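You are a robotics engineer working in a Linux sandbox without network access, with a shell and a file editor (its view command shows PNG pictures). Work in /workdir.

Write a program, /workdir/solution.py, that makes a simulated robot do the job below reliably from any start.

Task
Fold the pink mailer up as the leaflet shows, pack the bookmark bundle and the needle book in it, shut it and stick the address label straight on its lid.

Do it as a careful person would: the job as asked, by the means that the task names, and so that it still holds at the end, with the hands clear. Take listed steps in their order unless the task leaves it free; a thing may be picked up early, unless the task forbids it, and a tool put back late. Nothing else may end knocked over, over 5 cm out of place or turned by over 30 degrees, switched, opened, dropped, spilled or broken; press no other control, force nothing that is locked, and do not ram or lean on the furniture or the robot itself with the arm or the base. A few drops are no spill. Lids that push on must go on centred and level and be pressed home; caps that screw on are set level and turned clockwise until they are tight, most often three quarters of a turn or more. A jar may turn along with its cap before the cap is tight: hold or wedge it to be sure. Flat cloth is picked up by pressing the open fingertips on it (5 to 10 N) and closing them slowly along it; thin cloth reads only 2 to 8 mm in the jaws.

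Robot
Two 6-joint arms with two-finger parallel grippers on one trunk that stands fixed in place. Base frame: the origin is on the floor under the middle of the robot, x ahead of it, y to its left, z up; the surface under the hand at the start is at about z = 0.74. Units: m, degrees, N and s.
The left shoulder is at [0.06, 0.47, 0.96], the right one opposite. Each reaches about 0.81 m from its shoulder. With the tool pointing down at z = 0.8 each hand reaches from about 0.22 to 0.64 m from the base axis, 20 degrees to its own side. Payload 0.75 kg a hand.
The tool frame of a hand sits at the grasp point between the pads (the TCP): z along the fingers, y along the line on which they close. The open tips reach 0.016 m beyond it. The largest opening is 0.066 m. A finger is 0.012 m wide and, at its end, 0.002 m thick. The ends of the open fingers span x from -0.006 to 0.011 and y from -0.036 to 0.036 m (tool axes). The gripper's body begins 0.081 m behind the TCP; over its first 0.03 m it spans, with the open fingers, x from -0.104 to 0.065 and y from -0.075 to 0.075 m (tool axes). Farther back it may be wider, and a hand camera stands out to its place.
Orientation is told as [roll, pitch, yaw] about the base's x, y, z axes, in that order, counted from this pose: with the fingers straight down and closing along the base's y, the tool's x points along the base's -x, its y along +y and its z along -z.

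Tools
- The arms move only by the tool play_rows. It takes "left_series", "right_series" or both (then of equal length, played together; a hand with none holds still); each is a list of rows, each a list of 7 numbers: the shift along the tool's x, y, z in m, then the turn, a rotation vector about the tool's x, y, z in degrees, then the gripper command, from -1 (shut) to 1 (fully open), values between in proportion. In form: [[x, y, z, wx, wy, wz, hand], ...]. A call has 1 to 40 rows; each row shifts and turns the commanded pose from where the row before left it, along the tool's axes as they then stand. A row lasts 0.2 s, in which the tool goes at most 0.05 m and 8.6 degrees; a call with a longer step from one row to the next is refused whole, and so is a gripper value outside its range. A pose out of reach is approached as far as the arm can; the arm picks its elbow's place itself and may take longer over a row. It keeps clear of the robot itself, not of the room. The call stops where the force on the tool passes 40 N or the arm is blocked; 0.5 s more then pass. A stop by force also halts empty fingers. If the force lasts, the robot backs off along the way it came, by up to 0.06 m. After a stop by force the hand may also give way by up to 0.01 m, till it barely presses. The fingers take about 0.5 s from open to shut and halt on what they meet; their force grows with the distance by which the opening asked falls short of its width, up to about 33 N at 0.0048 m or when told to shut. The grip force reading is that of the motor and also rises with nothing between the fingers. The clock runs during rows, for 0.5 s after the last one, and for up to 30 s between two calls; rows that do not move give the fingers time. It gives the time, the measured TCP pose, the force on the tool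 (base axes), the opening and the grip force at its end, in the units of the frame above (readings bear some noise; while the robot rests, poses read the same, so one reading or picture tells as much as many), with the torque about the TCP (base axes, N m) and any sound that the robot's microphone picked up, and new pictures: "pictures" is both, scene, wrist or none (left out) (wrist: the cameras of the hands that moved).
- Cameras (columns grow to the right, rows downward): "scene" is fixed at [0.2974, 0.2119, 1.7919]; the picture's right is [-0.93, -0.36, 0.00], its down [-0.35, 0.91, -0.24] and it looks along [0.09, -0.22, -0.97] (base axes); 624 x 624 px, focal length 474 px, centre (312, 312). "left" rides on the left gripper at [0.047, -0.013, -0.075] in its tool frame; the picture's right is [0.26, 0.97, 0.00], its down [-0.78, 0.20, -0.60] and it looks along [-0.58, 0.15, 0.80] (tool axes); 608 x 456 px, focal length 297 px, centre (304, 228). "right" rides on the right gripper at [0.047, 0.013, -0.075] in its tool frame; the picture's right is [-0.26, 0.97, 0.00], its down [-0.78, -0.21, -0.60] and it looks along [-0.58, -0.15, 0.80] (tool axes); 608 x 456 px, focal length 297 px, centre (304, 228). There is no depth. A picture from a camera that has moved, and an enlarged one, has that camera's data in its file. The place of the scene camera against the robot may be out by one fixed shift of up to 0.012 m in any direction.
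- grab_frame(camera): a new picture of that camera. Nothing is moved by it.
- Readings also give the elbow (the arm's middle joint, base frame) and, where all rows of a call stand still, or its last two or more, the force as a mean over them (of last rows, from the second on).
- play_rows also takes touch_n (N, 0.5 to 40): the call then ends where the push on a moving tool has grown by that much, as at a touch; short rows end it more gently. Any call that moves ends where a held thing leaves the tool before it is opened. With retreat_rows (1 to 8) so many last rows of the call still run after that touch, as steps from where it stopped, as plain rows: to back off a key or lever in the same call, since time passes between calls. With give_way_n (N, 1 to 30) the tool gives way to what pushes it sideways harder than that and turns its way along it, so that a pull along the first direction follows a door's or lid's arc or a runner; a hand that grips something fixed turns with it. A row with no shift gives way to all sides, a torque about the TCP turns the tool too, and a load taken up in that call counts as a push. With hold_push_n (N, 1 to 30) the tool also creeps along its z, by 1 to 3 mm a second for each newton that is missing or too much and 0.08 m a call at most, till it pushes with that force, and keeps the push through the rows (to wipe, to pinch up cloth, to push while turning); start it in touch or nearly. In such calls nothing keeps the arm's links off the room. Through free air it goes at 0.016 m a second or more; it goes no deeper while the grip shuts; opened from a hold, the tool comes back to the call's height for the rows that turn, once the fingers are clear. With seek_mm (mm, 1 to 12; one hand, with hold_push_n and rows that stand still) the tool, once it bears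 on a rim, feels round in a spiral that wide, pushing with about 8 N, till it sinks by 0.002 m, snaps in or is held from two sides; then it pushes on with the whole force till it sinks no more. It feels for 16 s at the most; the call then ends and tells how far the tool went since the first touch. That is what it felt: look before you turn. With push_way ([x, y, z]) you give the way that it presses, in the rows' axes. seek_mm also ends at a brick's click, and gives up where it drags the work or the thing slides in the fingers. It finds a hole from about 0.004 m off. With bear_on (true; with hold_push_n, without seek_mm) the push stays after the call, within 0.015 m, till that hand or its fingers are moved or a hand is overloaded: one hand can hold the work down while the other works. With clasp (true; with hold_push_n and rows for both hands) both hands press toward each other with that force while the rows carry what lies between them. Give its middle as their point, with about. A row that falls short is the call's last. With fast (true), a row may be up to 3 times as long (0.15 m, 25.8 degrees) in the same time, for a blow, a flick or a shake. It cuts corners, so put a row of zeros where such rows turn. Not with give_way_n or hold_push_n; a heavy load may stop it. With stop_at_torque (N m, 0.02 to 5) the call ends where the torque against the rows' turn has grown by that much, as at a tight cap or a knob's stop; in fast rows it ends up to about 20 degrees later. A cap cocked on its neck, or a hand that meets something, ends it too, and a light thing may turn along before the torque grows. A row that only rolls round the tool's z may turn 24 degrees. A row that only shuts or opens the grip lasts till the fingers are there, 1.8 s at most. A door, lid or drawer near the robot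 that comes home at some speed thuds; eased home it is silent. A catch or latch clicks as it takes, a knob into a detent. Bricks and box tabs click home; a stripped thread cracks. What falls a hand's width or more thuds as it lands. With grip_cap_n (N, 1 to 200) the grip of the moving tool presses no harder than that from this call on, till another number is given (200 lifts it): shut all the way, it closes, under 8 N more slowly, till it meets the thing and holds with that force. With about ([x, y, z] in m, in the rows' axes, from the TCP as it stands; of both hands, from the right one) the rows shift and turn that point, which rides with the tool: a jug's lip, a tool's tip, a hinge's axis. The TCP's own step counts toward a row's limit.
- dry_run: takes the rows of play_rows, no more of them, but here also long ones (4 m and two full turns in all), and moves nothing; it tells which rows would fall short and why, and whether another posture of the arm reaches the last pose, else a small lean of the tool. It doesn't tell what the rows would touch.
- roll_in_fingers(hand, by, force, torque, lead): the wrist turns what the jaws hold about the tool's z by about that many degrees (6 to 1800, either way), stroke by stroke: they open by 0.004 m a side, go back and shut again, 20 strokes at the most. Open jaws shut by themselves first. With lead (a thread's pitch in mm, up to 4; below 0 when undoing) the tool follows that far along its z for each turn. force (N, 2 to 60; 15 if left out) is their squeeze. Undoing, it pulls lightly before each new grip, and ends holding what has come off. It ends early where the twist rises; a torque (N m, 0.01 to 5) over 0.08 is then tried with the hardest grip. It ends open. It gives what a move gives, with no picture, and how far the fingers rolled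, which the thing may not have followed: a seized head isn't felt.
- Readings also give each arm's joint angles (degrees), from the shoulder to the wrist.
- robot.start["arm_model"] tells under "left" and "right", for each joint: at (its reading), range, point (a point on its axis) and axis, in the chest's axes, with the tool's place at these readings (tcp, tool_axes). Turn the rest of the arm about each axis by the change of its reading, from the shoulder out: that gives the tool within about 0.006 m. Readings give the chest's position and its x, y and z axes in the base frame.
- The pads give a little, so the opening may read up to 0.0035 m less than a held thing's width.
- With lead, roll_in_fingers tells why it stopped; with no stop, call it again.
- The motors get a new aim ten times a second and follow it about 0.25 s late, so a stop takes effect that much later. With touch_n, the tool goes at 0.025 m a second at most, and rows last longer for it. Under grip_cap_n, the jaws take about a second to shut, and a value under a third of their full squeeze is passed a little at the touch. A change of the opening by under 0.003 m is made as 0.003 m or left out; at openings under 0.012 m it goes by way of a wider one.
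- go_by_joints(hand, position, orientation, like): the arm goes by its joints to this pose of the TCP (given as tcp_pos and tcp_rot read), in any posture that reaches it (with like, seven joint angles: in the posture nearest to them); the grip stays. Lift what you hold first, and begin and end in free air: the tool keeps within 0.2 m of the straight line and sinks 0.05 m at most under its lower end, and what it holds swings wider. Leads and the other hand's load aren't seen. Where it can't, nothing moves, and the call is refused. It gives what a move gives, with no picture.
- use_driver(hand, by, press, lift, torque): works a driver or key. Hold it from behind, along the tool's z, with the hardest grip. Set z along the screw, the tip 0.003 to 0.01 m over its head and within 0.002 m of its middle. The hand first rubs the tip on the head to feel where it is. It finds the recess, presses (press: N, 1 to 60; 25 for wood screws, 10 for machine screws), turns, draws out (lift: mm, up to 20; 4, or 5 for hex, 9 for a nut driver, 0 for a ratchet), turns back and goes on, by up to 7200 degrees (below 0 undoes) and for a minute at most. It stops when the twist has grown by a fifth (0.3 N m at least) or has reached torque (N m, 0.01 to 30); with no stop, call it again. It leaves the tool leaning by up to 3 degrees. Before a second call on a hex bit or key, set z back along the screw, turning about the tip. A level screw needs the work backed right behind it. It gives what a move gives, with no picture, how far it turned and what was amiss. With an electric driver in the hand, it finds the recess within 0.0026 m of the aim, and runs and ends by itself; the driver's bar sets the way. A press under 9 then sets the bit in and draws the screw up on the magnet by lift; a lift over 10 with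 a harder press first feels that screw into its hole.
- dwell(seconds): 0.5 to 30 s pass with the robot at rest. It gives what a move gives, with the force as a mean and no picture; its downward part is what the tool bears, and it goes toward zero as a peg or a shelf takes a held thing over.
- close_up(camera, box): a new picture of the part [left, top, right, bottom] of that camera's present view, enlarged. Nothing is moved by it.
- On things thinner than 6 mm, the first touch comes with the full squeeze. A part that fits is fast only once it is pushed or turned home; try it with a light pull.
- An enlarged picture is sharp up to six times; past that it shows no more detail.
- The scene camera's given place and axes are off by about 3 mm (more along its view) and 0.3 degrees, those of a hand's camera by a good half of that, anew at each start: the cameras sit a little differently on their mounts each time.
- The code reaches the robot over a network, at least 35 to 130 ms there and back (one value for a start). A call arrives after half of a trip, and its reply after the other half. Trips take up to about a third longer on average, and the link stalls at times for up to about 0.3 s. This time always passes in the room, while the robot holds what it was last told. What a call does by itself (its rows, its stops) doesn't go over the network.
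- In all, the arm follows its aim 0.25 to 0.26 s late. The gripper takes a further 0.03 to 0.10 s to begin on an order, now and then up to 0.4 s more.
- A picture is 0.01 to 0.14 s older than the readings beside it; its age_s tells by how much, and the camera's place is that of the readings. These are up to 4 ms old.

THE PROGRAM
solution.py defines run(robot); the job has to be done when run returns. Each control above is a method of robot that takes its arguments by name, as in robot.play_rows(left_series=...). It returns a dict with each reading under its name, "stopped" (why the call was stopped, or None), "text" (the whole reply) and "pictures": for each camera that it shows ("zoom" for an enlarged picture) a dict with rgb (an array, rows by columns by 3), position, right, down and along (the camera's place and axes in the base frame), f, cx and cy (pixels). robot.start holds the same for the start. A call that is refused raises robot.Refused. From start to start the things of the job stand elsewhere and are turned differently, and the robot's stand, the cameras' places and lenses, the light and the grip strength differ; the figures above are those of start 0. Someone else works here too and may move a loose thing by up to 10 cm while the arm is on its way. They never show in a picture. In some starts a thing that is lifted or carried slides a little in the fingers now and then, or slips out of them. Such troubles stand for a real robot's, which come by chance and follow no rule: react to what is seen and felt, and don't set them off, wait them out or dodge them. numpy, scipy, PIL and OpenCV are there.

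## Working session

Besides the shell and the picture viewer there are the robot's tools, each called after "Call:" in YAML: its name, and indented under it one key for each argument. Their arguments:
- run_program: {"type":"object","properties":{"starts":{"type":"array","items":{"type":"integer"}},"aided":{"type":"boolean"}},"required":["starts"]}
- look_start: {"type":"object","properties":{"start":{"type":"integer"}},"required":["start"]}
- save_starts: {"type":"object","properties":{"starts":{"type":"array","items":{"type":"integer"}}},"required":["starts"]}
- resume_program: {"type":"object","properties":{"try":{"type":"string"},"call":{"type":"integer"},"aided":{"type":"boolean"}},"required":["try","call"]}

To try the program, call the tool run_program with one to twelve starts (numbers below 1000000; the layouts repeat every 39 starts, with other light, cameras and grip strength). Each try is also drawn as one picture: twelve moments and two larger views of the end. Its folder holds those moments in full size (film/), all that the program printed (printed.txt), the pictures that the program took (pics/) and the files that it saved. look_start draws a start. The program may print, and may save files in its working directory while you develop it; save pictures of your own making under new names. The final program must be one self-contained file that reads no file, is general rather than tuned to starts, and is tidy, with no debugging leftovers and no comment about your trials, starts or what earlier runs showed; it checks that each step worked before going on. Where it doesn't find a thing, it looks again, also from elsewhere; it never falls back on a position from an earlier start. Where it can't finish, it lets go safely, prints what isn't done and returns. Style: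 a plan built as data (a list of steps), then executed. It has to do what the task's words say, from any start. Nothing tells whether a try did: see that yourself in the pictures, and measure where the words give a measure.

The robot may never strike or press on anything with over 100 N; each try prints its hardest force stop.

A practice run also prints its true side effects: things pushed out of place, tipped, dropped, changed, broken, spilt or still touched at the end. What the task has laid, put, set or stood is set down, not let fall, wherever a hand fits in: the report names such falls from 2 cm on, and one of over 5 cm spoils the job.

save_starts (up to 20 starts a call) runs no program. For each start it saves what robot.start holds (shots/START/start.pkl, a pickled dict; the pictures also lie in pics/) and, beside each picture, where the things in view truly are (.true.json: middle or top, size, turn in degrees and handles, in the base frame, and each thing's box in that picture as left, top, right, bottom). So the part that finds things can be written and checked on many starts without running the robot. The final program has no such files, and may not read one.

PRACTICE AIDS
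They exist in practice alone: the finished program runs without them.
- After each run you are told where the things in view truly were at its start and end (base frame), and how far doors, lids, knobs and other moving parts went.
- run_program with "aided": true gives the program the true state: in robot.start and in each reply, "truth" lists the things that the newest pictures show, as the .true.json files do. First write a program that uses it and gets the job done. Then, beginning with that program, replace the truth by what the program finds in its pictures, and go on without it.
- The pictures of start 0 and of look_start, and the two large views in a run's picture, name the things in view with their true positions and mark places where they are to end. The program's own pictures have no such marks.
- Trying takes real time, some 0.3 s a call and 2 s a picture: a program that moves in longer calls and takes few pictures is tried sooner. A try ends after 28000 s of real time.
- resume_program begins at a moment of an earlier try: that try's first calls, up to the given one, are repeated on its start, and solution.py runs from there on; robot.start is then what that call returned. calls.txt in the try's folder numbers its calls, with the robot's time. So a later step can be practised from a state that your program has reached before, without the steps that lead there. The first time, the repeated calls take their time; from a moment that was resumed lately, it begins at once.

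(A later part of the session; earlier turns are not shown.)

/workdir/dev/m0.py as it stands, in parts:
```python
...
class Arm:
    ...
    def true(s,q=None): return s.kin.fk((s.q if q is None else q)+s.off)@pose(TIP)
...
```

```bash
cd /workdir && cat dev/d1.py && cat dev/s1.py && cat dev/e14.py
```

```text
# ---------------------------------------------------------------- dev helpers
NAMES={'front':'front wall','back':'back wall','lid':'lid','tuck':'tuck flap'}
for s_,n_ in(('R','right'),('L','left')):
    for a_,b_ in(('front ear','front ear'),('back ear','back ear'),('outer','outer wall'),('top','wall top'),('inner','inner wall'),('wing','lid wing')): NAMES[s_+' '+a_]=n_+' '+b_
def mailer_truth(tr):
    m={x['name']:x for x in tr}['pink mailer']; return shift(m['centre'][0]*1000,m['centre'][1]*1000,TABLE)@Rz(m['yaw'])
def calibrate(rig,M):
    if FAKE: return M
    views=[]
    for (X,Y,Z,tilt,yaw,pit) in [(130,20,120,10,0,0),(110,-30,110,35,10,25),(120,60,130,25,70,10),(140,0,100,20,-35,20)]:
        r=rig.move(**{h:[Swing(pose(at(M,(-sg*X,Y,Z)),(Rx(-sg*tilt)@Ry(pit)@Rz(-sg*yaw))[:3,:3]@DOWN))] for h,sg in zip(HANDS,(1,-1))},hold=3,opt=dict(pictures='wrist'))
        for h in HANDS:
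            c=r['pictures'][h]; T,w,cov=fit_flat(c,cam_pose(c),M)
            if w>.4: views.append((h,rig.arm[h].q.copy(),inv(read_pose(r,h))@cam_pose(c),T,cov))
            else: print('bad view',h,w)
    def err(x,v):
        h,q,C,T,cov=v; y=x[:12] if h=='left' else x[12:24]
        D=inv(fk(h,q+y[:6])@C@twist(y[6:]))@M@shift(x[24],x[25],0)@Rz(x[26])@inv(M)@T
        return np.r_[D[:3,3],logR(D[:3,:3])]
    W=[np.linalg.cholesky(np.linalg.inv(v[4]+np.diag([.5]*3+[.09]*3)**2)).T for v in views]
    sig=np.r_[np.tile([.4,.4,.5,1,1,4,1.5,1.5,1.5,.17,.17,.17],2),.5,.5,.35]
    x=least_squares(lambda x:np.r_[np.concatenate([w@err(x,v) for w,v in zip(W,views)]),x/sig],np.zeros(27),x_scale=sig).x
    for h,y in zip(HANDS,(x[:12],x[12:24])): rig.arm[h].off=y[:6]; rig.arm[h].mount=twist(y[6:])
    return M@shift(x[24],x[25],0)@Rz(x[26])
def snap(rig,M,name,c=(0,20,30),w=150):
    if FAKE: return
    cam=rig.scene; p=at(M,c); T=cam_pose(cam); u=project(cam,T,p); k=w*cam['f']/at(inv(T),p)[2]
    r=rig.call('close_up',camera='scene',box=[int(np.clip(v,0,624)) for v in (u[0]-k,u[1]-k,u[0]+k,u[1]+k)])
    cv2.imwrite(f's{rig.n:03d}_{name}.png',r['pictures']['zoom']['rgb'][...,::-1])
def angles(rig,*names):
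    if FAKE: return ''
    t={}
    for cam in('scene','left','right'):
        rig.call('grab_frame',camera=cam); t.update({x['name']:x for x in rig.truth})
        if names and all('pink mailer '+NAMES[n] in t for n in names): break
    rig.true={n:t['pink mailer '+v]['now'] for n,v in NAMES.items() if 'pink mailer '+v in t}; m=t.get('pink mailer',{})
    if m: rig.trueM=mailer_truth([m])
    ab=lambda n:''.join(w[0] for w in n.split()).upper() if ' ' in n else n
    return ' '.join(f"{ab(n)}={v:.0f}" for n,v in rig.true.items() if (n in names if names else abs(v)>1.5))+(f" @{(np.array(m['centre'])*1000).round().astype(int)}{m['yaw']:.0f}" if m else '')
def mark(rig,name,**k):
    pickle.dump(dict(rig={n:v for n,v in rig.__dict__.items() if n not in('robot','arm','last')},arm={h:a.__dict__ for h,a in rig.arm.items()},**k),open(('tmp/' if FAKE else '')+name+'.pkl','wb')); FAKE or print('mark',name,rig.n)
def resume(robot,path):
    d=pickle.load(open('/workdir/runs/'+path+'.pkl','rb'))
    rig=Rig.__new__(Rig); rig.__dict__.update(d['rig']); rig.robot=robot; rig.last=robot.start; rig.arm={}
    for h in HANDS: a=rig.arm[h]=Arm.__new__(Arm); a.__dict__.update(d['arm'][h])
    if FAKE:
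        robot.rig=rig; robot.folds=dict(rig.folds); robot.M=rig.M; robot.play_rows(left_series=0,right_series=0)
    return rig,d
def true_M(rig):
    if not FAKE:
        angles(rig,'back'); D=inv(rig.M)@rig.trueM; return D[:2,3].round(),round(atan2d(D[1,0],D[0,0]))
def things_from(truth):
    o={}
    for t in truth:
        c=np.array(t.get('centre',t.get('top',[0,0,0])))*1000; T=shift(c[0],c[1],TABLE)@Rz(t.get('yaw',0))
        if t['name']=='address label': o['feeder']=(T@shift(0,36,38),np.array([60,71,38]))
        if t['name']=='white order tray': o['tray']=(T@shift(0,0,10),np.array([85,115,11]))
    return o
# ---------------------------------------------------------------- room for the hands
def box_points(x,y,z):
    return np.array(np.meshgrid(*[np.linspace(a,b,int((b-a)/15)+2) for a,b in(x,y,z)])).reshape(3,-1).T
HULL=np.vstack([box_points((-32,20),(-77,77),(-117,-88)),box_points((20,62),(-30,30),(-108,-83)),box_points((-122,-60),(-27,27),(-155,-110)),box_points((-33,33),(-33,33),(-235,-117))])
PLATFORM=(shift(-130,0,825),np.array([300,700,40]))
def box_distance(T,half,P):
    d=np.abs(at(inv(T),P))-half; return (np.linalg.norm(np.maximum(d,0),axis=1)+np.minimum(d.max(1),0)).min()
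def ease(rig,h,poses):
    """how well a hand can go through these poses, and the way its wrist has to bend for that"""
    path=[between(A,B,t) for A,B in zip(poses,poses[1:]) for t in(0,.25,.5,.75)]+poses[-1:]
    qs=[ik(h,T@inv(TIP)) for T in path]
    if not all(qs): return -99,0
    q=np.array(qs)-rig.arm[h].off
    free=np.min([np.minimum(q-LIMITS[:,0],LIMITS[:,1]-q).min(2),np.abs(q[...,4])-10,(q[...,2]-25)/2],0).min(0)
    free[np.abs(np.diff(q,axis=0,prepend=q[:1])).max((0,2))>90]=-50
    P=np.vstack([at(T,HULL) for T in path[::2]])
    return min(2*free.max(),*[box_distance(*b,P) for b in(PLATFORM,*rig.things.values())]),(1,-1)[free.argmax()]
def choose(rig,h,options,poses,enough=16):
    """the first option that leaves enough room, else the best: its rating, itself and the wrist's bend"""
    best=(-999,None,0)
    for o in options:
        score,bend=ease(rig,h,poses(o))
        if score>=enough: return enough,o,bend
        if score>best[0]: best=score,o,bend
    return best
# ---------------------------------------------------------------- folding
SIDE={'left':-1,'right':1}; OTHER={'left':'right','right':'left'}
EX,EY,EZ=np.eye(3)
def posed(F,sg,p,z,y,big,off=0):
    m=np.array([sg,1,1]); return F@hand(m*p,m*z,m*y,m*big,off)
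def stand(M,sg,p,tilt,az,roll):
    """shut fingers on p, leaning toward az (0: their own side, 90: the lid), the big camera turned by roll from the upper side toward the lid"""
    z=lean(tilt,az); top=np.array([-cd(tilt)*cd(az),-cd(tilt)*sd(az),sd(tilt)]); big=cd(roll)*top+sd(roll)*np.array([-sd(az),cd(az),0])
    T=posed(M,sg,np.array(p,float),z,np.cross(z,big),big)
    return up(T,np.abs(T[2,:2])@[5.8,2.2])
def up(T,dz): return shift(0,0,dz)@T
def back(T,d): return T@shift(0,0,-d)
def moment(length,angle): return .08*length*min(angle,.45*angle+4.4)
def press(rig,h,T,force=25,bend=0):
    """shut fingers come down on the card at T and stay there"""
    rig.move(**{h:[Grip(0,1),Swing(up(T,70),bend),up(T,8)]},speed=100); rig.settle(h)
    rig.move(**{h:[T,Push(0,0,-force)]},speed=20,free=False)
def let_up(rig,h,*then):
    rig.move(**{h:[Push(0,0,0),back(rig.arm[h].goal(),25),*then]},speed=100,free=False)
def pry_pose(M,sg,edge,out,span,big,side,t,w):
    T=posed(M,sg,np.array([*edge,2.6])-span*out,(sd(t)*out-cd(t)*EZ)*cd(side)+sd(side)*big,cd(t)*out+sd(t)*EZ,big,-w/2)
    return T@shift(-5.8*np.sign(side),0,0)
def pry(rig,h,name,P,span,grip,angle,bend):
    """one fingertip stands beside the crease, the other takes the cut edge and lifts it"""
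    a=rig.arm[h]; w=min(66,span+5)
    rig.move(**{h:[Grip(w,1),Swing(up(P(-2,w),70),bend),up(P(-2,w),8)]},speed=100); rig.settle(h)
    rig.move(**{h:[P(-2,w),Push(0,0,-2*grip-4)]},speed=20,free=False); rig.held={h:span}
    rig.move(**{h:[Grip(0,9)]},free=False,opt=dict(grip_cap_n=grip)); w0=a.opening
    a.qd=a.solve(P(-2,w0),a.qd); rig.folds[name]=angle
    rig.move(**{h:[P(angle,w0)]},turn=15,free=False,hold=2); w1=a.opening; x=angles(rig,name); rig.held={}; rig.folds[name]=.55*(angle-8)
    rig.move(**{h:[Grip(66),Push(0,0,0),up(P(angle,w0),40)]},free=False,opt=dict(grip_cap_n=200))
    print('pry',name,round(w0,1),round(w1,1),x,angles(rig,name))
def wall_pose(M,sg,wall,angle,X,r,Z,slope,phi,w):
    """the pad that lies behind a wall: its tip at X, r from the crease and Z into the card"""
    v=EY*(1 if wall=='back' else -1); F=M@folded(wall,{wall:angle})
    z=-cd(slope)*(cd(phi)*EX+sd(phi)*v)-sd(slope)*EZ
    return posed(F,sg,X*EX+(51.5+r)*v+Z*EZ,z,EZ,v-.3*EX,-w/2)
def lag(a,n):
    """the push along n that the arm lacks to be where it should"""
    J=n@jacobian(a.h,a.q+a.off,a.tip()[:3,3]); return n@(a.goal()-a.tip())[:3,3]/np.radians(J@(J/STIFF))
def swing_wall(rig,h,wall,keys,down=0,rest=None):
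    a=rig.arm[h]; v=1 if wall=='back' else -1
    for k in keys:
        R=(rig.M@folded(wall,{wall:k[0]}))[:3,:3]; rig.folds[wall]=k[0]; rig.tag='%s%d'%(wall,k[0])
        need=moment(176,k[0]) if rest is None else 14*(k[0]-rest)
        rig.move(**{h:[To(wall_pose(rig.M,SIDE[h],wall,*k),R@[0,-v*down,need/k[2]+a.extra+1e-3],None if a.width<=0 else k[-1])]},speed=40,turn=15,free=False)
        a.extra=np.clip(a.extra+.8*lag(a,R[:,2]),-3,14)
        print(k[0],round(a.extra,1),angles(rig,wall,'lid','LR'[h=='right']+' wing','LR'[h=='right']+' '+wall+' ear'),(rig.M[:3,:3].T@a.force()).round(),round(a.opening,1))
LIFT=[(0,135,116,2,42,-12,66),(0,118,116,2,42,-12,66),(2,68,110,3,36,-10,66),(15,68,100,-3,26,-4,66),(30,72,82,0,12,8,66),(45,72,66,0,4,20,50),(60,72,53,0,0,28,20)]
STANDS=[((10,-5,3),35,-30,0),((10,-5,3),45,-20,0),((15,0,3),25,15,-30),((0,12,3),15,-15,30),((0,24,3),25,-30,30),((0,24,3),15,-60,0)]
def pinched(angle,slope=0,phi=28): return angle,72,53,0,slope,phi,2.8
def park(rig,h):
    rig.move(**{h:[Swing(stand(shift(330,0,TABLE)@Rz(-90),SIDE[h],(290,0,200),15,30,90),1)]})
def raise_back(rig,goal):
    M=rig.M; plans=[]
    for h in HANDS:
        sg=SIDE[h]; prying=lambda side:lambda t,w:pry_pose(M,sg,(129.1,168),EX,56,EY,side,t,w)
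        p=choose(rig,h,(0,15,25,35),lambda side:[up(prying(side)(0,60),70),prying(side)(0,60),prying(side)(26,55)])
        l=choose(rig,h,[0],lambda _:[wall_pose(M,sg,'back',*k) for k in LIFT]+[wall_pose(goal,sg,'back',*pinched(t)) for t in(60,100,135)])
        s=choose(rig,OTHER[h],[(k,((0,-10,3),35,-75,roll)) for k in STANDS for roll in(110,-90)],lambda k:[up(stand(M,-sg,*k[0]),70),stand(M,-sg,*k[0]),stand(goal,-sg,*k[1])])
        plans.append((min(p[0],l[0],s[0])-p[1]/20,h,p,l,s))
    score,h,p,l,s=max(plans,key=lambda x:x[0]); o=OTHER[h]; sg=SIDE[h]; a=rig.arm[h]; print(round(score),h,*[(round(x[0]),*x[1:]) for x in(p,l,s)])
    rig.tag='park'; park(rig,o)
    rig.tag='pry'; pry(rig,h,'LR'[h=='right']+' wing',lambda t,w:pry_pose(M,sg,(129.1,168),EX,56,EY,p[1],t,w),56,6,24,p[2])
    T=wall_pose(M,sg,'back',*LIFT[0])
    rig.tag='near'; rig.move(**{h:[Swing(up(T,60),l[2])]})
    rig.tag='hold'; press(rig,o,stand(M,-sg,*s[1][0]),18,s[2]); print('moved',true_M(rig),at(inv(M),rig.arm[o].tip()[:3,3]).round(1))
    rig.tag='under'; rig.move(**{h:[up(T,6)]}); rig.settle(h); a.extra=0; a.width=66; mark(rig,'under')
    swing_wall(rig,h,'back',LIFT)
    if not FAKE and rig.true['back']<40: return
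    rig.held={h:2.8}; rig.folds['LR'[h=='right']+' wing']=0
    rig.move(**{h:[To(wall_pose(M,sg,'back',*pinched(60)),None,4),Grip(0,5)]},speed=10,free=False); mark(rig,'pinched',h=h)
    return h,s[1][1]
def slide(rig,h,k,goal):
    M=rig.M; o=OTHER[h]; sg=SIDE[h]; a,b=rig.arm[h],rig.arm[o]
    rig.tag='slide'; rig.M=goal
    ends={h:To(goal@inv(M)@a.goal(),goal[:3,:3]@M[:3,:3].T@a.F),o:To(stand(goal,-sg,*k),(0,0,-12))}
    rig.move(**{o:[Push(0,0,-12)]},free=False); rig.together(ends,30); rig.move(**{o:[Push(0,0,-25)]},free=False)
    rig.move(**{h:[Grip(20)]},free=False); rig.held={}
    print('slid',true_M(rig),(inv(goal)@a.tip()@inv(wall_pose(np.eye(4),sg,'back',*pinched(60))))[:3,3].round(),at(inv(goal),b.tip()[:3,3]).round(1))
    if not FAKE: rig.M=rig.trueM
def overfold_back(rig,h):
    o=OTHER[h]; sg=SIDE[h]; a,b=rig.arm[h],rig.arm[o]; K=lambda t:(t,70,50,0,np.interp(t,[80,135],[0,-20]),25,np.interp(t,[80,135],[20,32]))
    swing_wall(rig,h,'back',[K(t) for t in(60,75,90,105,115,125,132,138,138)]); snap(rig,rig.M,'a133',(0,0,50),170); mark(rig,'a133',h=h)
    rig.call('dwell',seconds=30); a.extra=0
    swing_wall(rig,h,'back',[K(t) for t in(110,82)],0,82)
    rig.tag='out'; T=wall_pose(rig.M,sg,'back',*K(76)); rig.move(**{h:[To(T,(0,0,0),40),back(T,100)]},free=False); print(angles(rig)); mark(rig,'backdone',h=h)
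def run(robot):
    rig,_=resume(robot,'031_start24/pinched'); goal=shift(380,40,TABLE)@Rz(-90); rig.arm['left'].extra=0
    slide(rig,'left',((0,-10,3),35,-75,-90),goal); overfold_back(rig,'left')
```

```bash
cd /workdir && cat dev/fake.py dev/geo.py tmp/lib.py tmp/h1.py dev/e13.py dev/e15.py dev/e16.py; ls runs | tail -40; ls runs/032_start24 runs/032_start24/film
```

```text
"""offline stand-in: python3 dev/fake.py START [-v] (runs solution.py; checks reach, joints, clearances)"""
import sys,json,glob,pickle,numpy as np
G={}; exec(open('solution.py').read(),G); exec(open('dev/geo.py').read(),G); globals().update({k:v for k,v in G.items() if k[0]!='_'})
def truth_of(n):
    t={}
    for f in glob.glob(f'shots/{n%39}/pics/*.true.json'):
        d=json.load(open(f)); t.update({x['name']:x for x in (d if isinstance(d,list) else d['things'])})
    return list(t.values())
class Fake:
    def __init__(s,n,verbose=True):
        s.start=pickle.load(open(f'shots/{n%39}/start.pkl','rb')); s.start['truth']=truth_of(n); s.things=things_of(s.start['truth'])
        s.r=dict(s.start); s.rows=0; s.folds={}; s.M=None; s.verbose=verbose; s.log=[]
    def watch(s,rig,steps):
        s.rig=rig; o=[]; worst={}; new=dict(getattr(rig,'folds',{})); M=getattr(rig,'M',None); n=len(next(iter(steps.values())))
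        for i in sorted(set(list(range(0,n,2))+[n-1])):
            t=(i+1)/n; st={h:((steps[h][i][0],steps[h][i][1]) if h in steps else (rig.arm[h].qd,rig.arm[h].width)) for h in HANDS}
            st={h:(q,w if w>0 or not hasattr(rig,'held') else rig.held.get(h,0)) for h,(q,w) in st.items()}
            f={k:s.folds.get(k,0)*(1-t)+v*t for k,v in new.items()}
            for k,d in clearances(st,between(s.M,M,t) if s.M is not None else M,f,s.things).items(): worst[k]=min(worst.get(k,99),d)
        s.folds=new; s.M=M; s.rows+=n
        for h,p in steps.items():
            Q=np.array([x[0] for x in p]); m=np.abs(Q[:,4]).min(); o.append(h[0]+(f' SING{m:.0f}' if m<12 else '')+(str(Q[-1].round().astype(int)) if '-q' in sys.argv else ''))
        lim=lambda k:-3.5 if 'tip' in k[0] and not k[1].startswith('r.') else -1.9 if 'fing' in k[0] and not k[1].startswith('r.') else 15 if k[1]=='robot' or k[1].startswith('r.') else 5
        bad={k:d for k,d in worst.items() if d<lim(k)}; tag=getattr(rig,'tag','') or 'line%d'%next(f.lineno for f in __import__('inspect').stack() if f.function not in('watch','play','move','settle','together'))
        s.log.append((tag,bad))
        if s.verbose and (bad or '-v' in sys.argv or 'SING' in ''.join(o)): print('  ',tag,n,*o,*[f'{a}/{b}:{d:.0f}' for (a,b),d in bad.items()])
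    def play_rows(s,**k):
        for h in HANDS:
            if h+'_series' in k:
                a=s.rig.arm[h]; T=fk(h,a.qd); sg=-1 if h=='left' else 1
                s.r[h+'_tcp_pos']=T[:3,3]/1000; s.r[h+'_tcp_rot']=Rotation.from_matrix(T[:3,:3]@DOWN).as_euler('xyz',degrees=True)
                s.r[h+'_joint angles']=np.insert(a.qd*[sg,1,1,sg,1,sg],2,0); s.r[h+'_opening']=max(a.width,getattr(s.rig,'held',{}).get(h,0))/1000
        return dict(s.r,text='',stopped=None)
    def dwell(s,**k): return dict(s.r,text='',stopped=None)
G['FAKE']=True
if __name__=='__main__':
    G['print']=(lambda *a,**k:print(*a) if len(a)>1 and isinstance(a[1],str) and a[1] in HANDS else None) if '-p' in sys.argv else lambda *a,**k:None
    f=Fake(int(sys.argv[1])); G['run'](f); print('rows',f.rows)
def box_pts(x,y,z,step=8):
    g=[np.linspace(a,b,max(2,int(abs(b-a)/step)+1)) for a,b in (x,y,z)]; P=np.array(np.meshgrid(*g)).reshape(3,-1).T
    return P[np.any([(P[:,i]==g[i][0])|(P[:,i]==g[i][-1]) for i in range(3)],0)]
def cyl_pts(r,z0,z1,step=12):
    a=np.arange(0,360,30); return np.array([(r*cd(t),r*sd(t),z) for z in np.arange(z0,z1+1,step) for t in a])
def finger_pts():
    P=[]
    for d in np.r_[0:20:2,20:89:4]:
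        y0=np.interp(d,[0,25,75,88],[0,1,6,6]); y1=np.interp(d,[0,53,70,88],[2.2,24,26,26]); x0=np.interp(d,[0,75,88],[-5.8,-32,-32]); x1=np.interp(d,[0,55,70,88],[5.8,16,26,26])
        P.append(box_pts((x0,x1),(y0,y1),(-d,-d),3 if d<20 else 6) if d==0 else np.array([(x,y,-d) for x in np.linspace(x0,x1,5) for y in (y0,y1)]+[(x,y,-d) for x in (x0,x1) for y in np.linspace(y0,y1,4)[1:-1]]))
    return np.vstack(P)
FP=finger_pts()
BODY={'rail':box_pts((-32,20),(-77,77),(-117,-88)),'cam':box_pts((20,62),(-30,30),(-108,-83)),'D405':np.vstack([box_pts((-122,-60),(-27,27),(-155,-110)),box_pts((-60,-30),(-20,20),(-135,-110))]),'wrist':cyl_pts(33,-235,-117)-[2.5,0,0]}
def hand_pts(h,q,w):
    L=links(h,q); T=L[5]@TIP; w=max(w,0)/2; o={}
    for n,s in(('-',-1),('+',1)):
        P=(FP+[0,w,0])*[1,s,1]; k=P[:,2]>-11; o['tip'+n]=at(T,P[k]); o['fing'+n]=at(T,P[~k])
    for n,P in BODY.items(): o[n]=at(T,P)
    o['fore']=at(L[3],cyl_pts(30,-300,10,20))
    return o
def poly_sd(poly,P):
    poly=np.array(poly,float); a=poly; b=np.roll(poly,-1,0); e=b-a; w=P[:,None]-a
    t=np.clip((w*e).sum(2)/(e*e).sum(1),0,1); d=np.linalg.norm(w-t[...,None]*e,axis=2).min(1)
    c=((a[:,1]>P[:,None,1])!=(b[:,1]>P[:,None,1]))&(w[...,0]<e[:,0]*w[...,1]/np.where(e[:,1]==0,1e-9,e[:,1]))
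    return np.where(c.sum(1)%2==1,-d,d)
def panel_dist(name,T,P):
    Q=at(inv(T),P); z=np.abs(Q[:,2]-THICK/2)-THICK/2; k=z<20
    if not k.any(): return 20
    d=poly_sd(PANELS[name][3],Q[k,:2]); z=z[k]; out=np.where((d>0)|(z>0),np.hypot(np.maximum(d,0),np.maximum(z,0)),np.maximum(d,z)).min()
    s=Q[k,2][(d<0)&(z<12)]-THICK/2
    if len(s) and s.min()<0<s.max(): out=min(out,max(d[z<5].min() if (z<5).any() else -3,-min(-s.min(),s.max())-1.4))
    return out
def box_dist(T,half,P):
    d=np.abs(at(inv(T),P))-half; return (np.linalg.norm(np.maximum(d,0),axis=1)+np.minimum(d.max(1),0)).min()
def clearances(state,M,folds,things={},hands=HANDS):
    """state: hand -> (q,width). returns {(what,what):distance}"""
    pts={h:hand_pts(h,*state[h]) for h in state}; o={}
    Ts={n:M@folded(n,folds) for n in PANELS} if M is not None else {}
    for h in hands:
        for n,P in pts[h].items():
            key=h[0]+'.'+n; o[key,'table']=P[:,2].min()-TABLE
            o[key,'robot']=box_dist(shift(-140,0,825),np.array([300,700,35]),P)
            for t,(T,half) in things.items(): o[key,t]=box_dist(T,half,P)
            for p,T in Ts.items(): o[key,p]=panel_dist(p,T,P)
    if len(state)==2:
        names=list(pts['right']); B=np.vstack(list(pts['right'].values())); lab=np.repeat(range(len(names)),[len(p) for p in pts['right'].values()]); tree=cKDTree(B)
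        for n,P in pts['left'].items():
            d,j=tree.query(P); o['l.'+n,'r.'+names[lab[j[d.argmin()]]]]=d.min()-5
    return o
def things_of(truth):
    o={}
    for t in truth:
        c=np.array(t.get('centre',t.get('top',[0,0,0])))*1000; T=shift(c[0],c[1],TABLE)@Rz(t.get('yaw',0))
        if t['name']=='address label': o['feeder']=(T@shift(0,36,38),np.array([60,71,38]))
        if t['name']=='white order tray': o['tray']=(T@shift(0,0,10),np.array([85,115,11]))
    return o
import sys,os
os.system('cat dev/k1.py dev/m1.py dev/v1.py dev/d1.py dev/s1.py > tmp/all.py')
import json,glob,pickle
exec(open('tmp/all.py').read()); exec(open('dev/geo.py').read())
def truth_of(n):
    t={}
    for f in glob.glob(f'shots/{n%39}/pics/*.true.json'):
        d=json.load(open(f)); t.update({x['name']:x for x in (d if isinstance(d,list) else d['things'])})
    return list(t.values())
def sol(h,T):
    qs=[q for q in ik(h,T@inv(TIP)) if np.all(q>LIMITS[:,0]+3) and np.all(q<LIMITS[:,1]-3)]
    return min(qs,key=lambda q:abs(q[3])) if qs else None
def reach(h,T): return np.linalg.norm(at(T,(0,0,-216))-SHOULDER[h])
M0=shift(380,0,TABLE)@Rz(-90)
def cloud(w):
    P=[(FP+[0,max(w,0)/2,0])*[1,s,1] for s in(-1,1)]; P=np.vstack(P); k=P[:,2]>-11
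    return P[k],P[~k][::2],np.vstack(list(BODY.values()))
def clear(T,w,foldsets,M=M0,others=(),skip=(),detail=False):
    """least room of fingers (x2) and body"""
    tip,fing,body=[at(T,P) for P in cloud(w)]; o={'table':body[:,2].min()-TABLE,'robot':box_dist(shift(-140,0,825),np.array([300,700,35]),body)-10}
    for f in foldsets:
        for n in PANELS:
            F=folded(n,f)
            if n in skip or abs(F[2,2]-1)<1e-6: continue
            F=M@F; o[n]=min(o.get(n,99),panel_dist(n,F,body)); o['f.'+n]=min(o.get('f.'+n,99),2*panel_dist(n,F,fing))
    for tree in others: o['hand']=min(o.get('hand',99),tree.query(np.vstack([fing,body]))[0].min()-12)
    k=min(o,key=o.get)
    return {k:round(v) for k,v in o.items() if v<15} if detail else (o[k],k)
def tree_of(T,w): return cKDTree(at(T,np.vstack(cloud(w))))
def arm_ok(h,T,ys=(-45,15,70),xs=(0,)):
    r=99; br=[]
    for y in ys:
      for x in xs:
        qs=ik(h,shift(x,y,0)@T@inv(TIP))
        if not qs: return -1,0
        br.append([min((q-LIMITS[:,0]).min(),(LIMITS[:,1]-q).min(),abs(q[4])-10,(q[2]-30)/2) for q in qs])
    m=np.min(br,0); return m.max(),(1,-1)[m.argmax()]
exec(open('tmp/lib.py').read())
class R: M=M0
oth=[tree_of(wall_pose(R,-1,'back',a,68,55,0,0,28,2.8),2.8) for a in(60,100)]
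res=[]
for X,Y in[(0,22)]:
  for tilt in(35,40,45,50):
    for az in(-45,-60,-75,-90):
      for roll in range(-180,180,30):
        T=stand(M0,1,(X,Y,3),tilt,az,roll); m,b=arm_ok('right',T)
        if m<3: continue
        c=clear(T,0,[{'back':102}],others=oth); res.append((round(c[0]),c[1],X,Y,tilt,az,roll,round(m),b))
for r in sorted(res,reverse=True)[:16]: print(r)
def run(robot):
    rig=Rig(robot); M=rig.M=calibrate(rig,mailer_truth(robot.start['truth'])); A=lambda:angles(rig,'front'); rig.folds={}
    def P(Z,t,w=66,Y=-47,X=-30): return M@hand((X,Y,Z),lean(t,90),(0,1,0),(1,0,0),w/2)
    def R(X,Y,Z,t=28,az=85,d=0): return M@hand((X,Y,Z),lean(t,-az),(cd(az),-sd(az),0),(1,0,0),20)@shift(0,0,d)
    rig.move(right=[Grip(40),Swing(R(330,-40,140),-1)]); rig.move(left=[Swing(P(100,0)),P(30,-2)])
    rig.move(left=[P(10,-2)],speed=40); rig.settle('left')
    rig.move(left=[P(2.6,-2),Push(0,0,-27)],speed=20,free=False); rig.held={'left':63}
    rig.move(left=[Grip(0,9)],free=False,opt=dict(grip_cap_n=14)); a=rig.arm['left']; w=a.opening; Y=-47-(66-w)/2
    a.qd=a.solve(P(2.6,-2,w,Y),a.qd); o=[]
    for t in range(8,33,4):
        rig.folds['front']=t+3
        rig.move(left=[P(2.6,t,w,Y)],speed=20,turn=15,free=False); o.append(A()[6:8]+f':{a.opening:.1f}')
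        if a.opening<w-5: break
    rig.held={}; rig.folds['front']=10
    L=lambda z:M@hand((35,20,z),lean(35,160),(1,0,0),(0,1,0))
    rig.move(left=[Grip(66),Push(0,0,0),P(60,t),Grip(0),Swing(L(50)),L(8)],free=False,opt=dict(grip_cap_n=200)); rig.settle('left')
    rig.move(left=[L(3),Push(0,0,-25)],speed=20,free=False); print(w,*o,A()); mark(rig,'pried',M=M)
    rig.move(right=[R(45,-116,30),R(45,-116,4)],speed=100); rig.settle('right')
    edge=lambda a:(-51.5-58.8*cd(a)-1.4*sd(a),1.4+58.8*sd(a)-1.4*cd(a))
    arc=lambda a:R(45,*edge(a),28-max(a-50,0)*.3,85,np.interp(a,[10,40],[8,12]))
    a0=10
    for top in (10,20,35,50,70,90):
        rig.folds['front']=top
        rig.move(right=[arc(a) for a in np.linspace(a0,top,4)],speed=40,free=False); x=A(); a0=top; F=M[:3,:3].T@rig.arm['right'].force()
        print(top,x,F.round(1),(M[:3,:3].T@rig.arm['left'].force()).round(1),rig.last['right_contact_force'],rig.last['right_ft_torque'])
    snap(rig,M,'top',(30,-50,20),120); mark(rig,'up',M=M)
    rig.move(right=[arc(a) for a in np.linspace(a0,30,4)],speed=40,free=False); print(A())
def run(robot):
    rig=Rig(robot); M=rig.M=calibrate(rig,mailer_truth(robot.start['truth'])); rig.folds={}; mark(rig,'cal')
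    h,o,sg='left','right',-1; a=rig.arm[h]
    def A(): angles(rig,'front'); D=inv(M)@rig.trueM; return at(inv(M),a.tip()[:3,3]).round(1),D[:2,3].round(),round(atan2d(D[1,0],D[0,0])),(M[:3,:3].T@a.force()).round(1)
    rig.move(right=[Swing(posed(M,1,(300,-50,150),lean(20,30),EY,EX))])
    P=lambda X,Y:posed(M,sg,(X,Y,3),lean(10,20),EY,EX)
    press(rig,h,P(0,0),10); print(A())
    for X in(-20,-40):
        rig.move(left=[P(X,0)],speed=20,free=False); print(A())
    rig.move(left=[Push(0,0,-20)],free=False)
    for X in(-20,0,20):
        rig.move(left=[P(X,0)],speed=20,free=False); print(A())
    let_up(rig,h,P(0,0)@shift(0,0,-50)); print(A())
def run(robot):
    rig,_=resume(robot,'028_start24/a45'); h,o,sg='left','right',-1; a=rig.arm[h]; A=lambda:angles(rig,'back','lid','L wing','L back ear')
    if not FAKE: angles(rig,'back'); rig.M=rig.trueM
    W=lambda *k,**kw:wall_pose(rig,sg,'back',*k,**kw); extra=0
    def go(angle,down,slope=0,phi=28,r=55,w=2.8,fix=True):
        nonlocal extra
        n=(rig.M@folded('back',{'back':angle}))[:3,2]; rig.folds['back']=angle; rig.tag='go%d'%angle
        rig.move(left=[To(W(angle,68,r,0,slope,phi,w),wall_force(rig,'back',angle,r,down)+extra*n)],speed=40,turn=15,free=False)
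        if fix: extra=np.clip(extra+.8*lag(a,n),-3,10)
        print(angle,round(wall_angle(rig,h,'back',w)),round(extra,1),A(),(rig.M[:3,:3].T@a.force()).round(),round(a.opening,1))
    rig.folds={'back':55,'L wing':3}
    go(58,0,w=20); go(60,0,w=20); rig.held={h:2.8}
    rig.move(left=[To(W(60,68,55,0,0,28,2.8),None,4),Grip(0,5)],speed=10,free=False); print(a.opening,A())
    M0,M1=rig.M,shift(380,40,TABLE)@Rz(-90); n=10; T0={k:rig.arm[k].goal() for k in HANDS}; T1={h:M1@inv(M0)@T0[h],o:stand(at(M1,(20,0,3)),1,45,-10,-45)}
    rig.M=M1; rig.tag='slide'
    rig.play({k:[x for t in np.linspace(0,1,16)[1:] for x in [(rig.arm[k].solve(between(T0[k],T1[k],t),rig.arm[k].qd),rig.arm[k].width,rig.arm[k].F*(.6 if k==o else 1))]] for k in HANDS},free=False)
    rig.move(right=[Push(0,0,-25)],free=False)
    print('slid',true_M(rig),A())
    if not FAKE: rig.M=rig.trueM
    go(75,0); go(90,8); go(102,18); mark(rig,'a102')
    rig.tag='off'; let_up(rig,o,stand(at(rig.M,(180,-60,130)),1,45,-10,-45)); print(A())
    go(115,16); go(125,12); go(133,10); go(133,10); snap(rig,rig.M,'a133',(-40,0,50),170); mark(rig,'a133')
    rig.call('dwell',seconds=30); print(A())
    for t in (120,105,90,82):
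        rig.folds['back']=t; rig.tag='back%d'%t
        rig.move(left=[To(W(t,68,55,0,0,28,2.8),wall_force(rig,'back',t,55,12)-(rig.M@folded('back',{'back':t}))[:3,2]*(moment(176,t)-14*(t-82))/55)],speed=40,turn=15,free=False); print(t,A())
    rig.tag='out'; T=W(82,68,55,1.4,0,28,0); rig.move(left=[To(T,(0,0,0)),Grip(40),back(T,100)],free=False); print(A()); mark(rig,'backdone')
003_start2
004_start24
005_start24
006_start14
007_start14
007_start16
007_start31
008_start26
009_start24
010_start31
011_start24
012_start24
013_start24
014_start24
015_start24
016_start24
017_start24
018_start24
019_start24
020_start24
021_start24
022_start24
023_start24
024_start63
025_start24
026_start24
027_start24
028_start24
029_start24
030_start24
031_start24
032_start24
runs/032_start24:
a133.pkl
backdone.pkl
calls.txt
film
film.png
pics
printed.txt
s059_a133.png
solution.py

runs/032_start24/film:
00_0s.png
01_13s.png
02_34s.png
03_48s.png
04_60s.png
05_73s.png
06_77s.png
07_80s.png
08_83s.png
09_85s.png
10_120s.png
11_123s.png
```

View /workdir/start0/pics/000_scene.png

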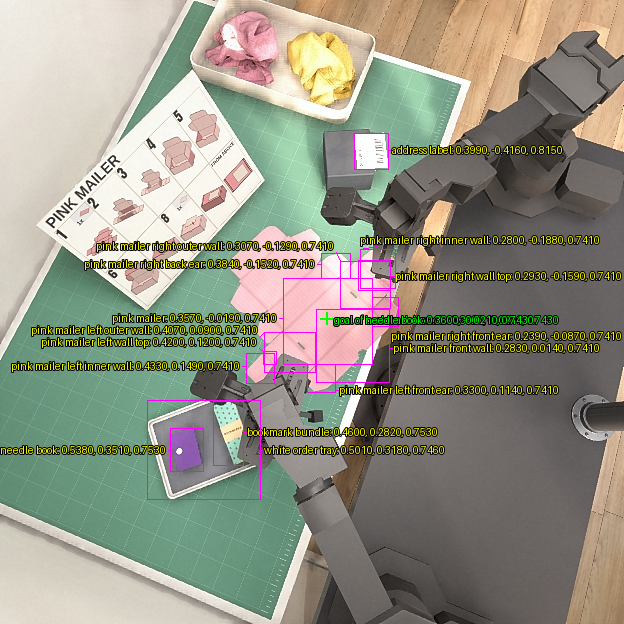

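View /workdir/runs/032_start24/film/11_123s.png

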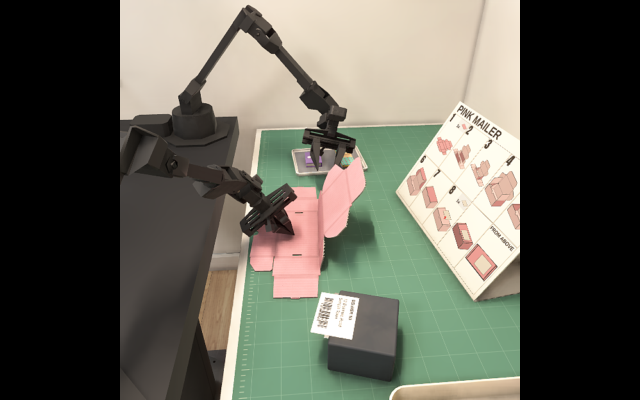

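```bash
cd /workdir && ls pics tmp | head -80; cat runs/032_start24/printed.txt; python3 -c "
import json
d=json.load(open('shots/0/pics/000_scene.true.json'))
for x in (d if isinstance(d,list) else d['things']): print(x)
" | cut -c1-400 | head -30
```

```text
pics:

tmp:
a.png
a102.pkl
a133.pkl
all.py
b.png
backdone.pkl
cal.py
cal2.py
fr.py
g.py
geo.py
h1.py
lay.py
leaf.png
lib.py
m0.png
m18.png
m27.png
m36.png
m9.png
mall.png
ortho.npy
ortho.py
pinched.pkl
r.py
st.py
under.pkl
z.py
slid (array([-8., -7.]), -5) [-5. -1.  3.] [ -2.3 -13.1   2.1]
60 -0.2 back=56 lid=1 LBE=1 LW=12 @[373  47 741]-95 [ 6. -4.  3.] 20.6
75 -1.2 back=72 lid=0 LBE=1 LW=12 @[373  47 741]-95 [11.  0. -1.] 20.6
90 -2.6 back=90 lid=0 LBE=1 LW=12 @[373  47 741]-95 [ 8. -5. -4.] 20.6
105 -3.0 back=108 lid=0 LBE=1 LW=12 @[373  47 741]-95 [ 4. -8. -5.] 24.5
115 -3.0 back=114 lid=-4 LBE=1 LW=12 @[373  47 741]-95 [ 6. -6. -5.] 29.0
125 -0.4 back=117 lid=-9 LBE=1 LW=12 @[372  48 741]-94 [  2. -11.  -7.] 29.4
132 4.6 back=120 lid=-14 LBE=1 LW=12 @[371  48 741]-94 [  0. -16. -10.] 30.4
138 6.0 back=131 lid=-34 LBE=0 LW=11 @[371  48 741]-94 [  4. -13. -11.] 35.3
138 4.7 back=136 lid=-42 LBE=-2 LW=11 @[371  48 741]-94 [  0. -16. -11.] 35.3
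mark a133 59
110 -3.0 back=113 lid=-26 LBE=-1 LW=11 @[371  48 741]-93 [5. 3. 5.] 26.6
82 0.1 back=79 lid=-26 LBE=-1 LW=12 @[371  48 741]-93 [0. 1. 5.] 20.3
back=79 lid=-26 LW=12 @[371  48 741]-93
mark backdone 68
{'name': 'pink mailer', 'centre': [0.357, -0.019, 0.741], 'size': [0.181, 0.103, 0.003], 'yaw': -114.0, 'tilt': 0, 'foot_top_z': [0.74, 0.743], 'box': [283, 278, 372, 364]}
{'name': 'bookmark bundle', 'centre': [0.46, 0.282, 0.753], 'size': [0.132, 0.046, 0.016], 'yaw': 134.0, 'tilt': 0, 'foot_top_z': [0.745, 0.761], 'box': [213, 401, 243, 465]}
{'name': 'pink mailer inside', 'top': [0.36, -0.021, 0.743], 'size': [0.137, 0.076], 'yaw': -114.0}
{'name': 'needle book', 'centre': [0.538, 0.351, 0.753], 'size': [0.076, 0.052, 0.016], 'yaw': 128.0, 'tilt': 0, 'foot_top_z': [0.745, 0.761], 'box': [170, 428, 203, 471]}
{'name': 'address label', 'centre': [0.399, -0.416, 0.815], 'size': [0.09, 0.07, 0.0], 'yaw': -65.0, 'tilt': 0, 'foot_top_z': [0.815, 0.816], 'box': [354, 133, 388, 169]}
{'name': 'pink mailer left inner wall', 'centre': [0.433, 0.149, 0.741], 'handles': [[0.442, 0.169, 0.741]], 'moves': 'turns', 'axis': [0.91, -0.41, 0.0], 'pivot': [0.421, 0.123, 0.741], 'now': -0.0, 'shut_open': [90.0, 0.0], 'box': [246, 353, 274, 383]}
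{'name': 'pink mailer left front ear', 'centre': [0.33, 0.114, 0.741], 'handles': [[0.34, 0.128, 0.741]], 'moves': 'turns', 'axis': [0.91, -0.41, 0.0], 'pivot': [0.318, 0.094, 0.741], 'now': -0.0, 'shut_open': [90.0, 0.0], 'box': [307, 364, 335, 392]}
{'name': 'pink mailer left wall top', 'centre': [0.42, 0.12, 0.741], 'moves': 'turns', 'axis': [0.91, -0.41, 0.0], 'pivot': [0.419, 0.117, 0.741], 'now': -0.0, 'shut_open': [90.0, 0.0], 'box': [263, 351, 276, 364]}
{'name': 'pink mailer right front ear', 'centre': [0.239, -0.087, 0.741], 'handles': [[0.235, -0.104, 0.741]], 'moves': 'turns', 'axis': [-0.91, 0.41, 0.0], 'pivot': [0.246, -0.065, 0.741], 'now': -0.0, 'shut_open': [90.0, 0.0], 'box': [372, 297, 398, 326]}
{'name': 'pink mailer right outer wall', 'centre': [0.307, -0.129, 0.741], 'moves': 'turns', 'axis': [-0.91, 0.41, 0.0], 'pivot': [0.319, -0.102, 0.741], 'now': -0.0, 'shut_open': [90.0, 0.0], 'box': [340, 261, 390, 308]}
{'name': 'pink mailer left outer wall', 'centre': [0.407, 0.09, 0.741], 'moves': 'turns', 'axis': [0.91, -0.41, 0.0], 'pivot': [0.394, 0.063, 0.741], 'now': -0.0, 'shut_open': [90.0, 0.0], 'box': [264, 332, 315, 372]}
{'name': 'pink mailer right wall top', 'centre': [0.293, -0.159, 0.741], 'moves': 'turns', 'axis': [-0.91, 0.41, 0.0], 'pivot': [0.295, -0.156, 0.741], 'now': -0.0, 'shut_open': [90.0, 0.0], 'box': [358, 260, 390, 290]}
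{'name': 'pink mailer right inner wall', 'centre': [0.28, -0.188, 0.741], 'handles': [[0.271, -0.208, 0.741]], 'moves': 'turns', 'axis': [-0.91, 0.41, 0.0], 'pivot': [0.292, -0.162, 0.741], 'now': 0.0, 'shut_open': [90.0, 0.0], 'box': [360, 249, 395, 288]}
{'name': 'pink mailer front wall', 'centre': [0.283, 0.014, 0.741], 'moves': 'turns', 'axis': [0.41, 0.91, 0.0], 'pivot': [0.31, 0.002, 0.741], 'now': 0.0, 'shut_open': [90.0, 0.0], 'box': [316, 309, 389, 382]}
{'name': 'pink mailer right back ear', 'centre': [0.384, -0.152, 0.741], 'handles': [[0.373, -0.166, 0.741]], 'moves': 'turns', 'axis': [-0.91, 0.41, 0.0], 'pivot': [0.395, -0.133, 0.741], 'now': 0.0, 'shut_open': [90.0, 0.0], 'box': [321, 253, 350, 278]}
{'name': 'white order tray', 'centre': [0.501, 0.318, 0.746], 'size': [0.17, 0.23, 0.013], 'yaw': 132.0, 'tilt': 0, 'foot_top_z': [0.74, 0.753], 'box': [147, 400, 260, 499]}
```

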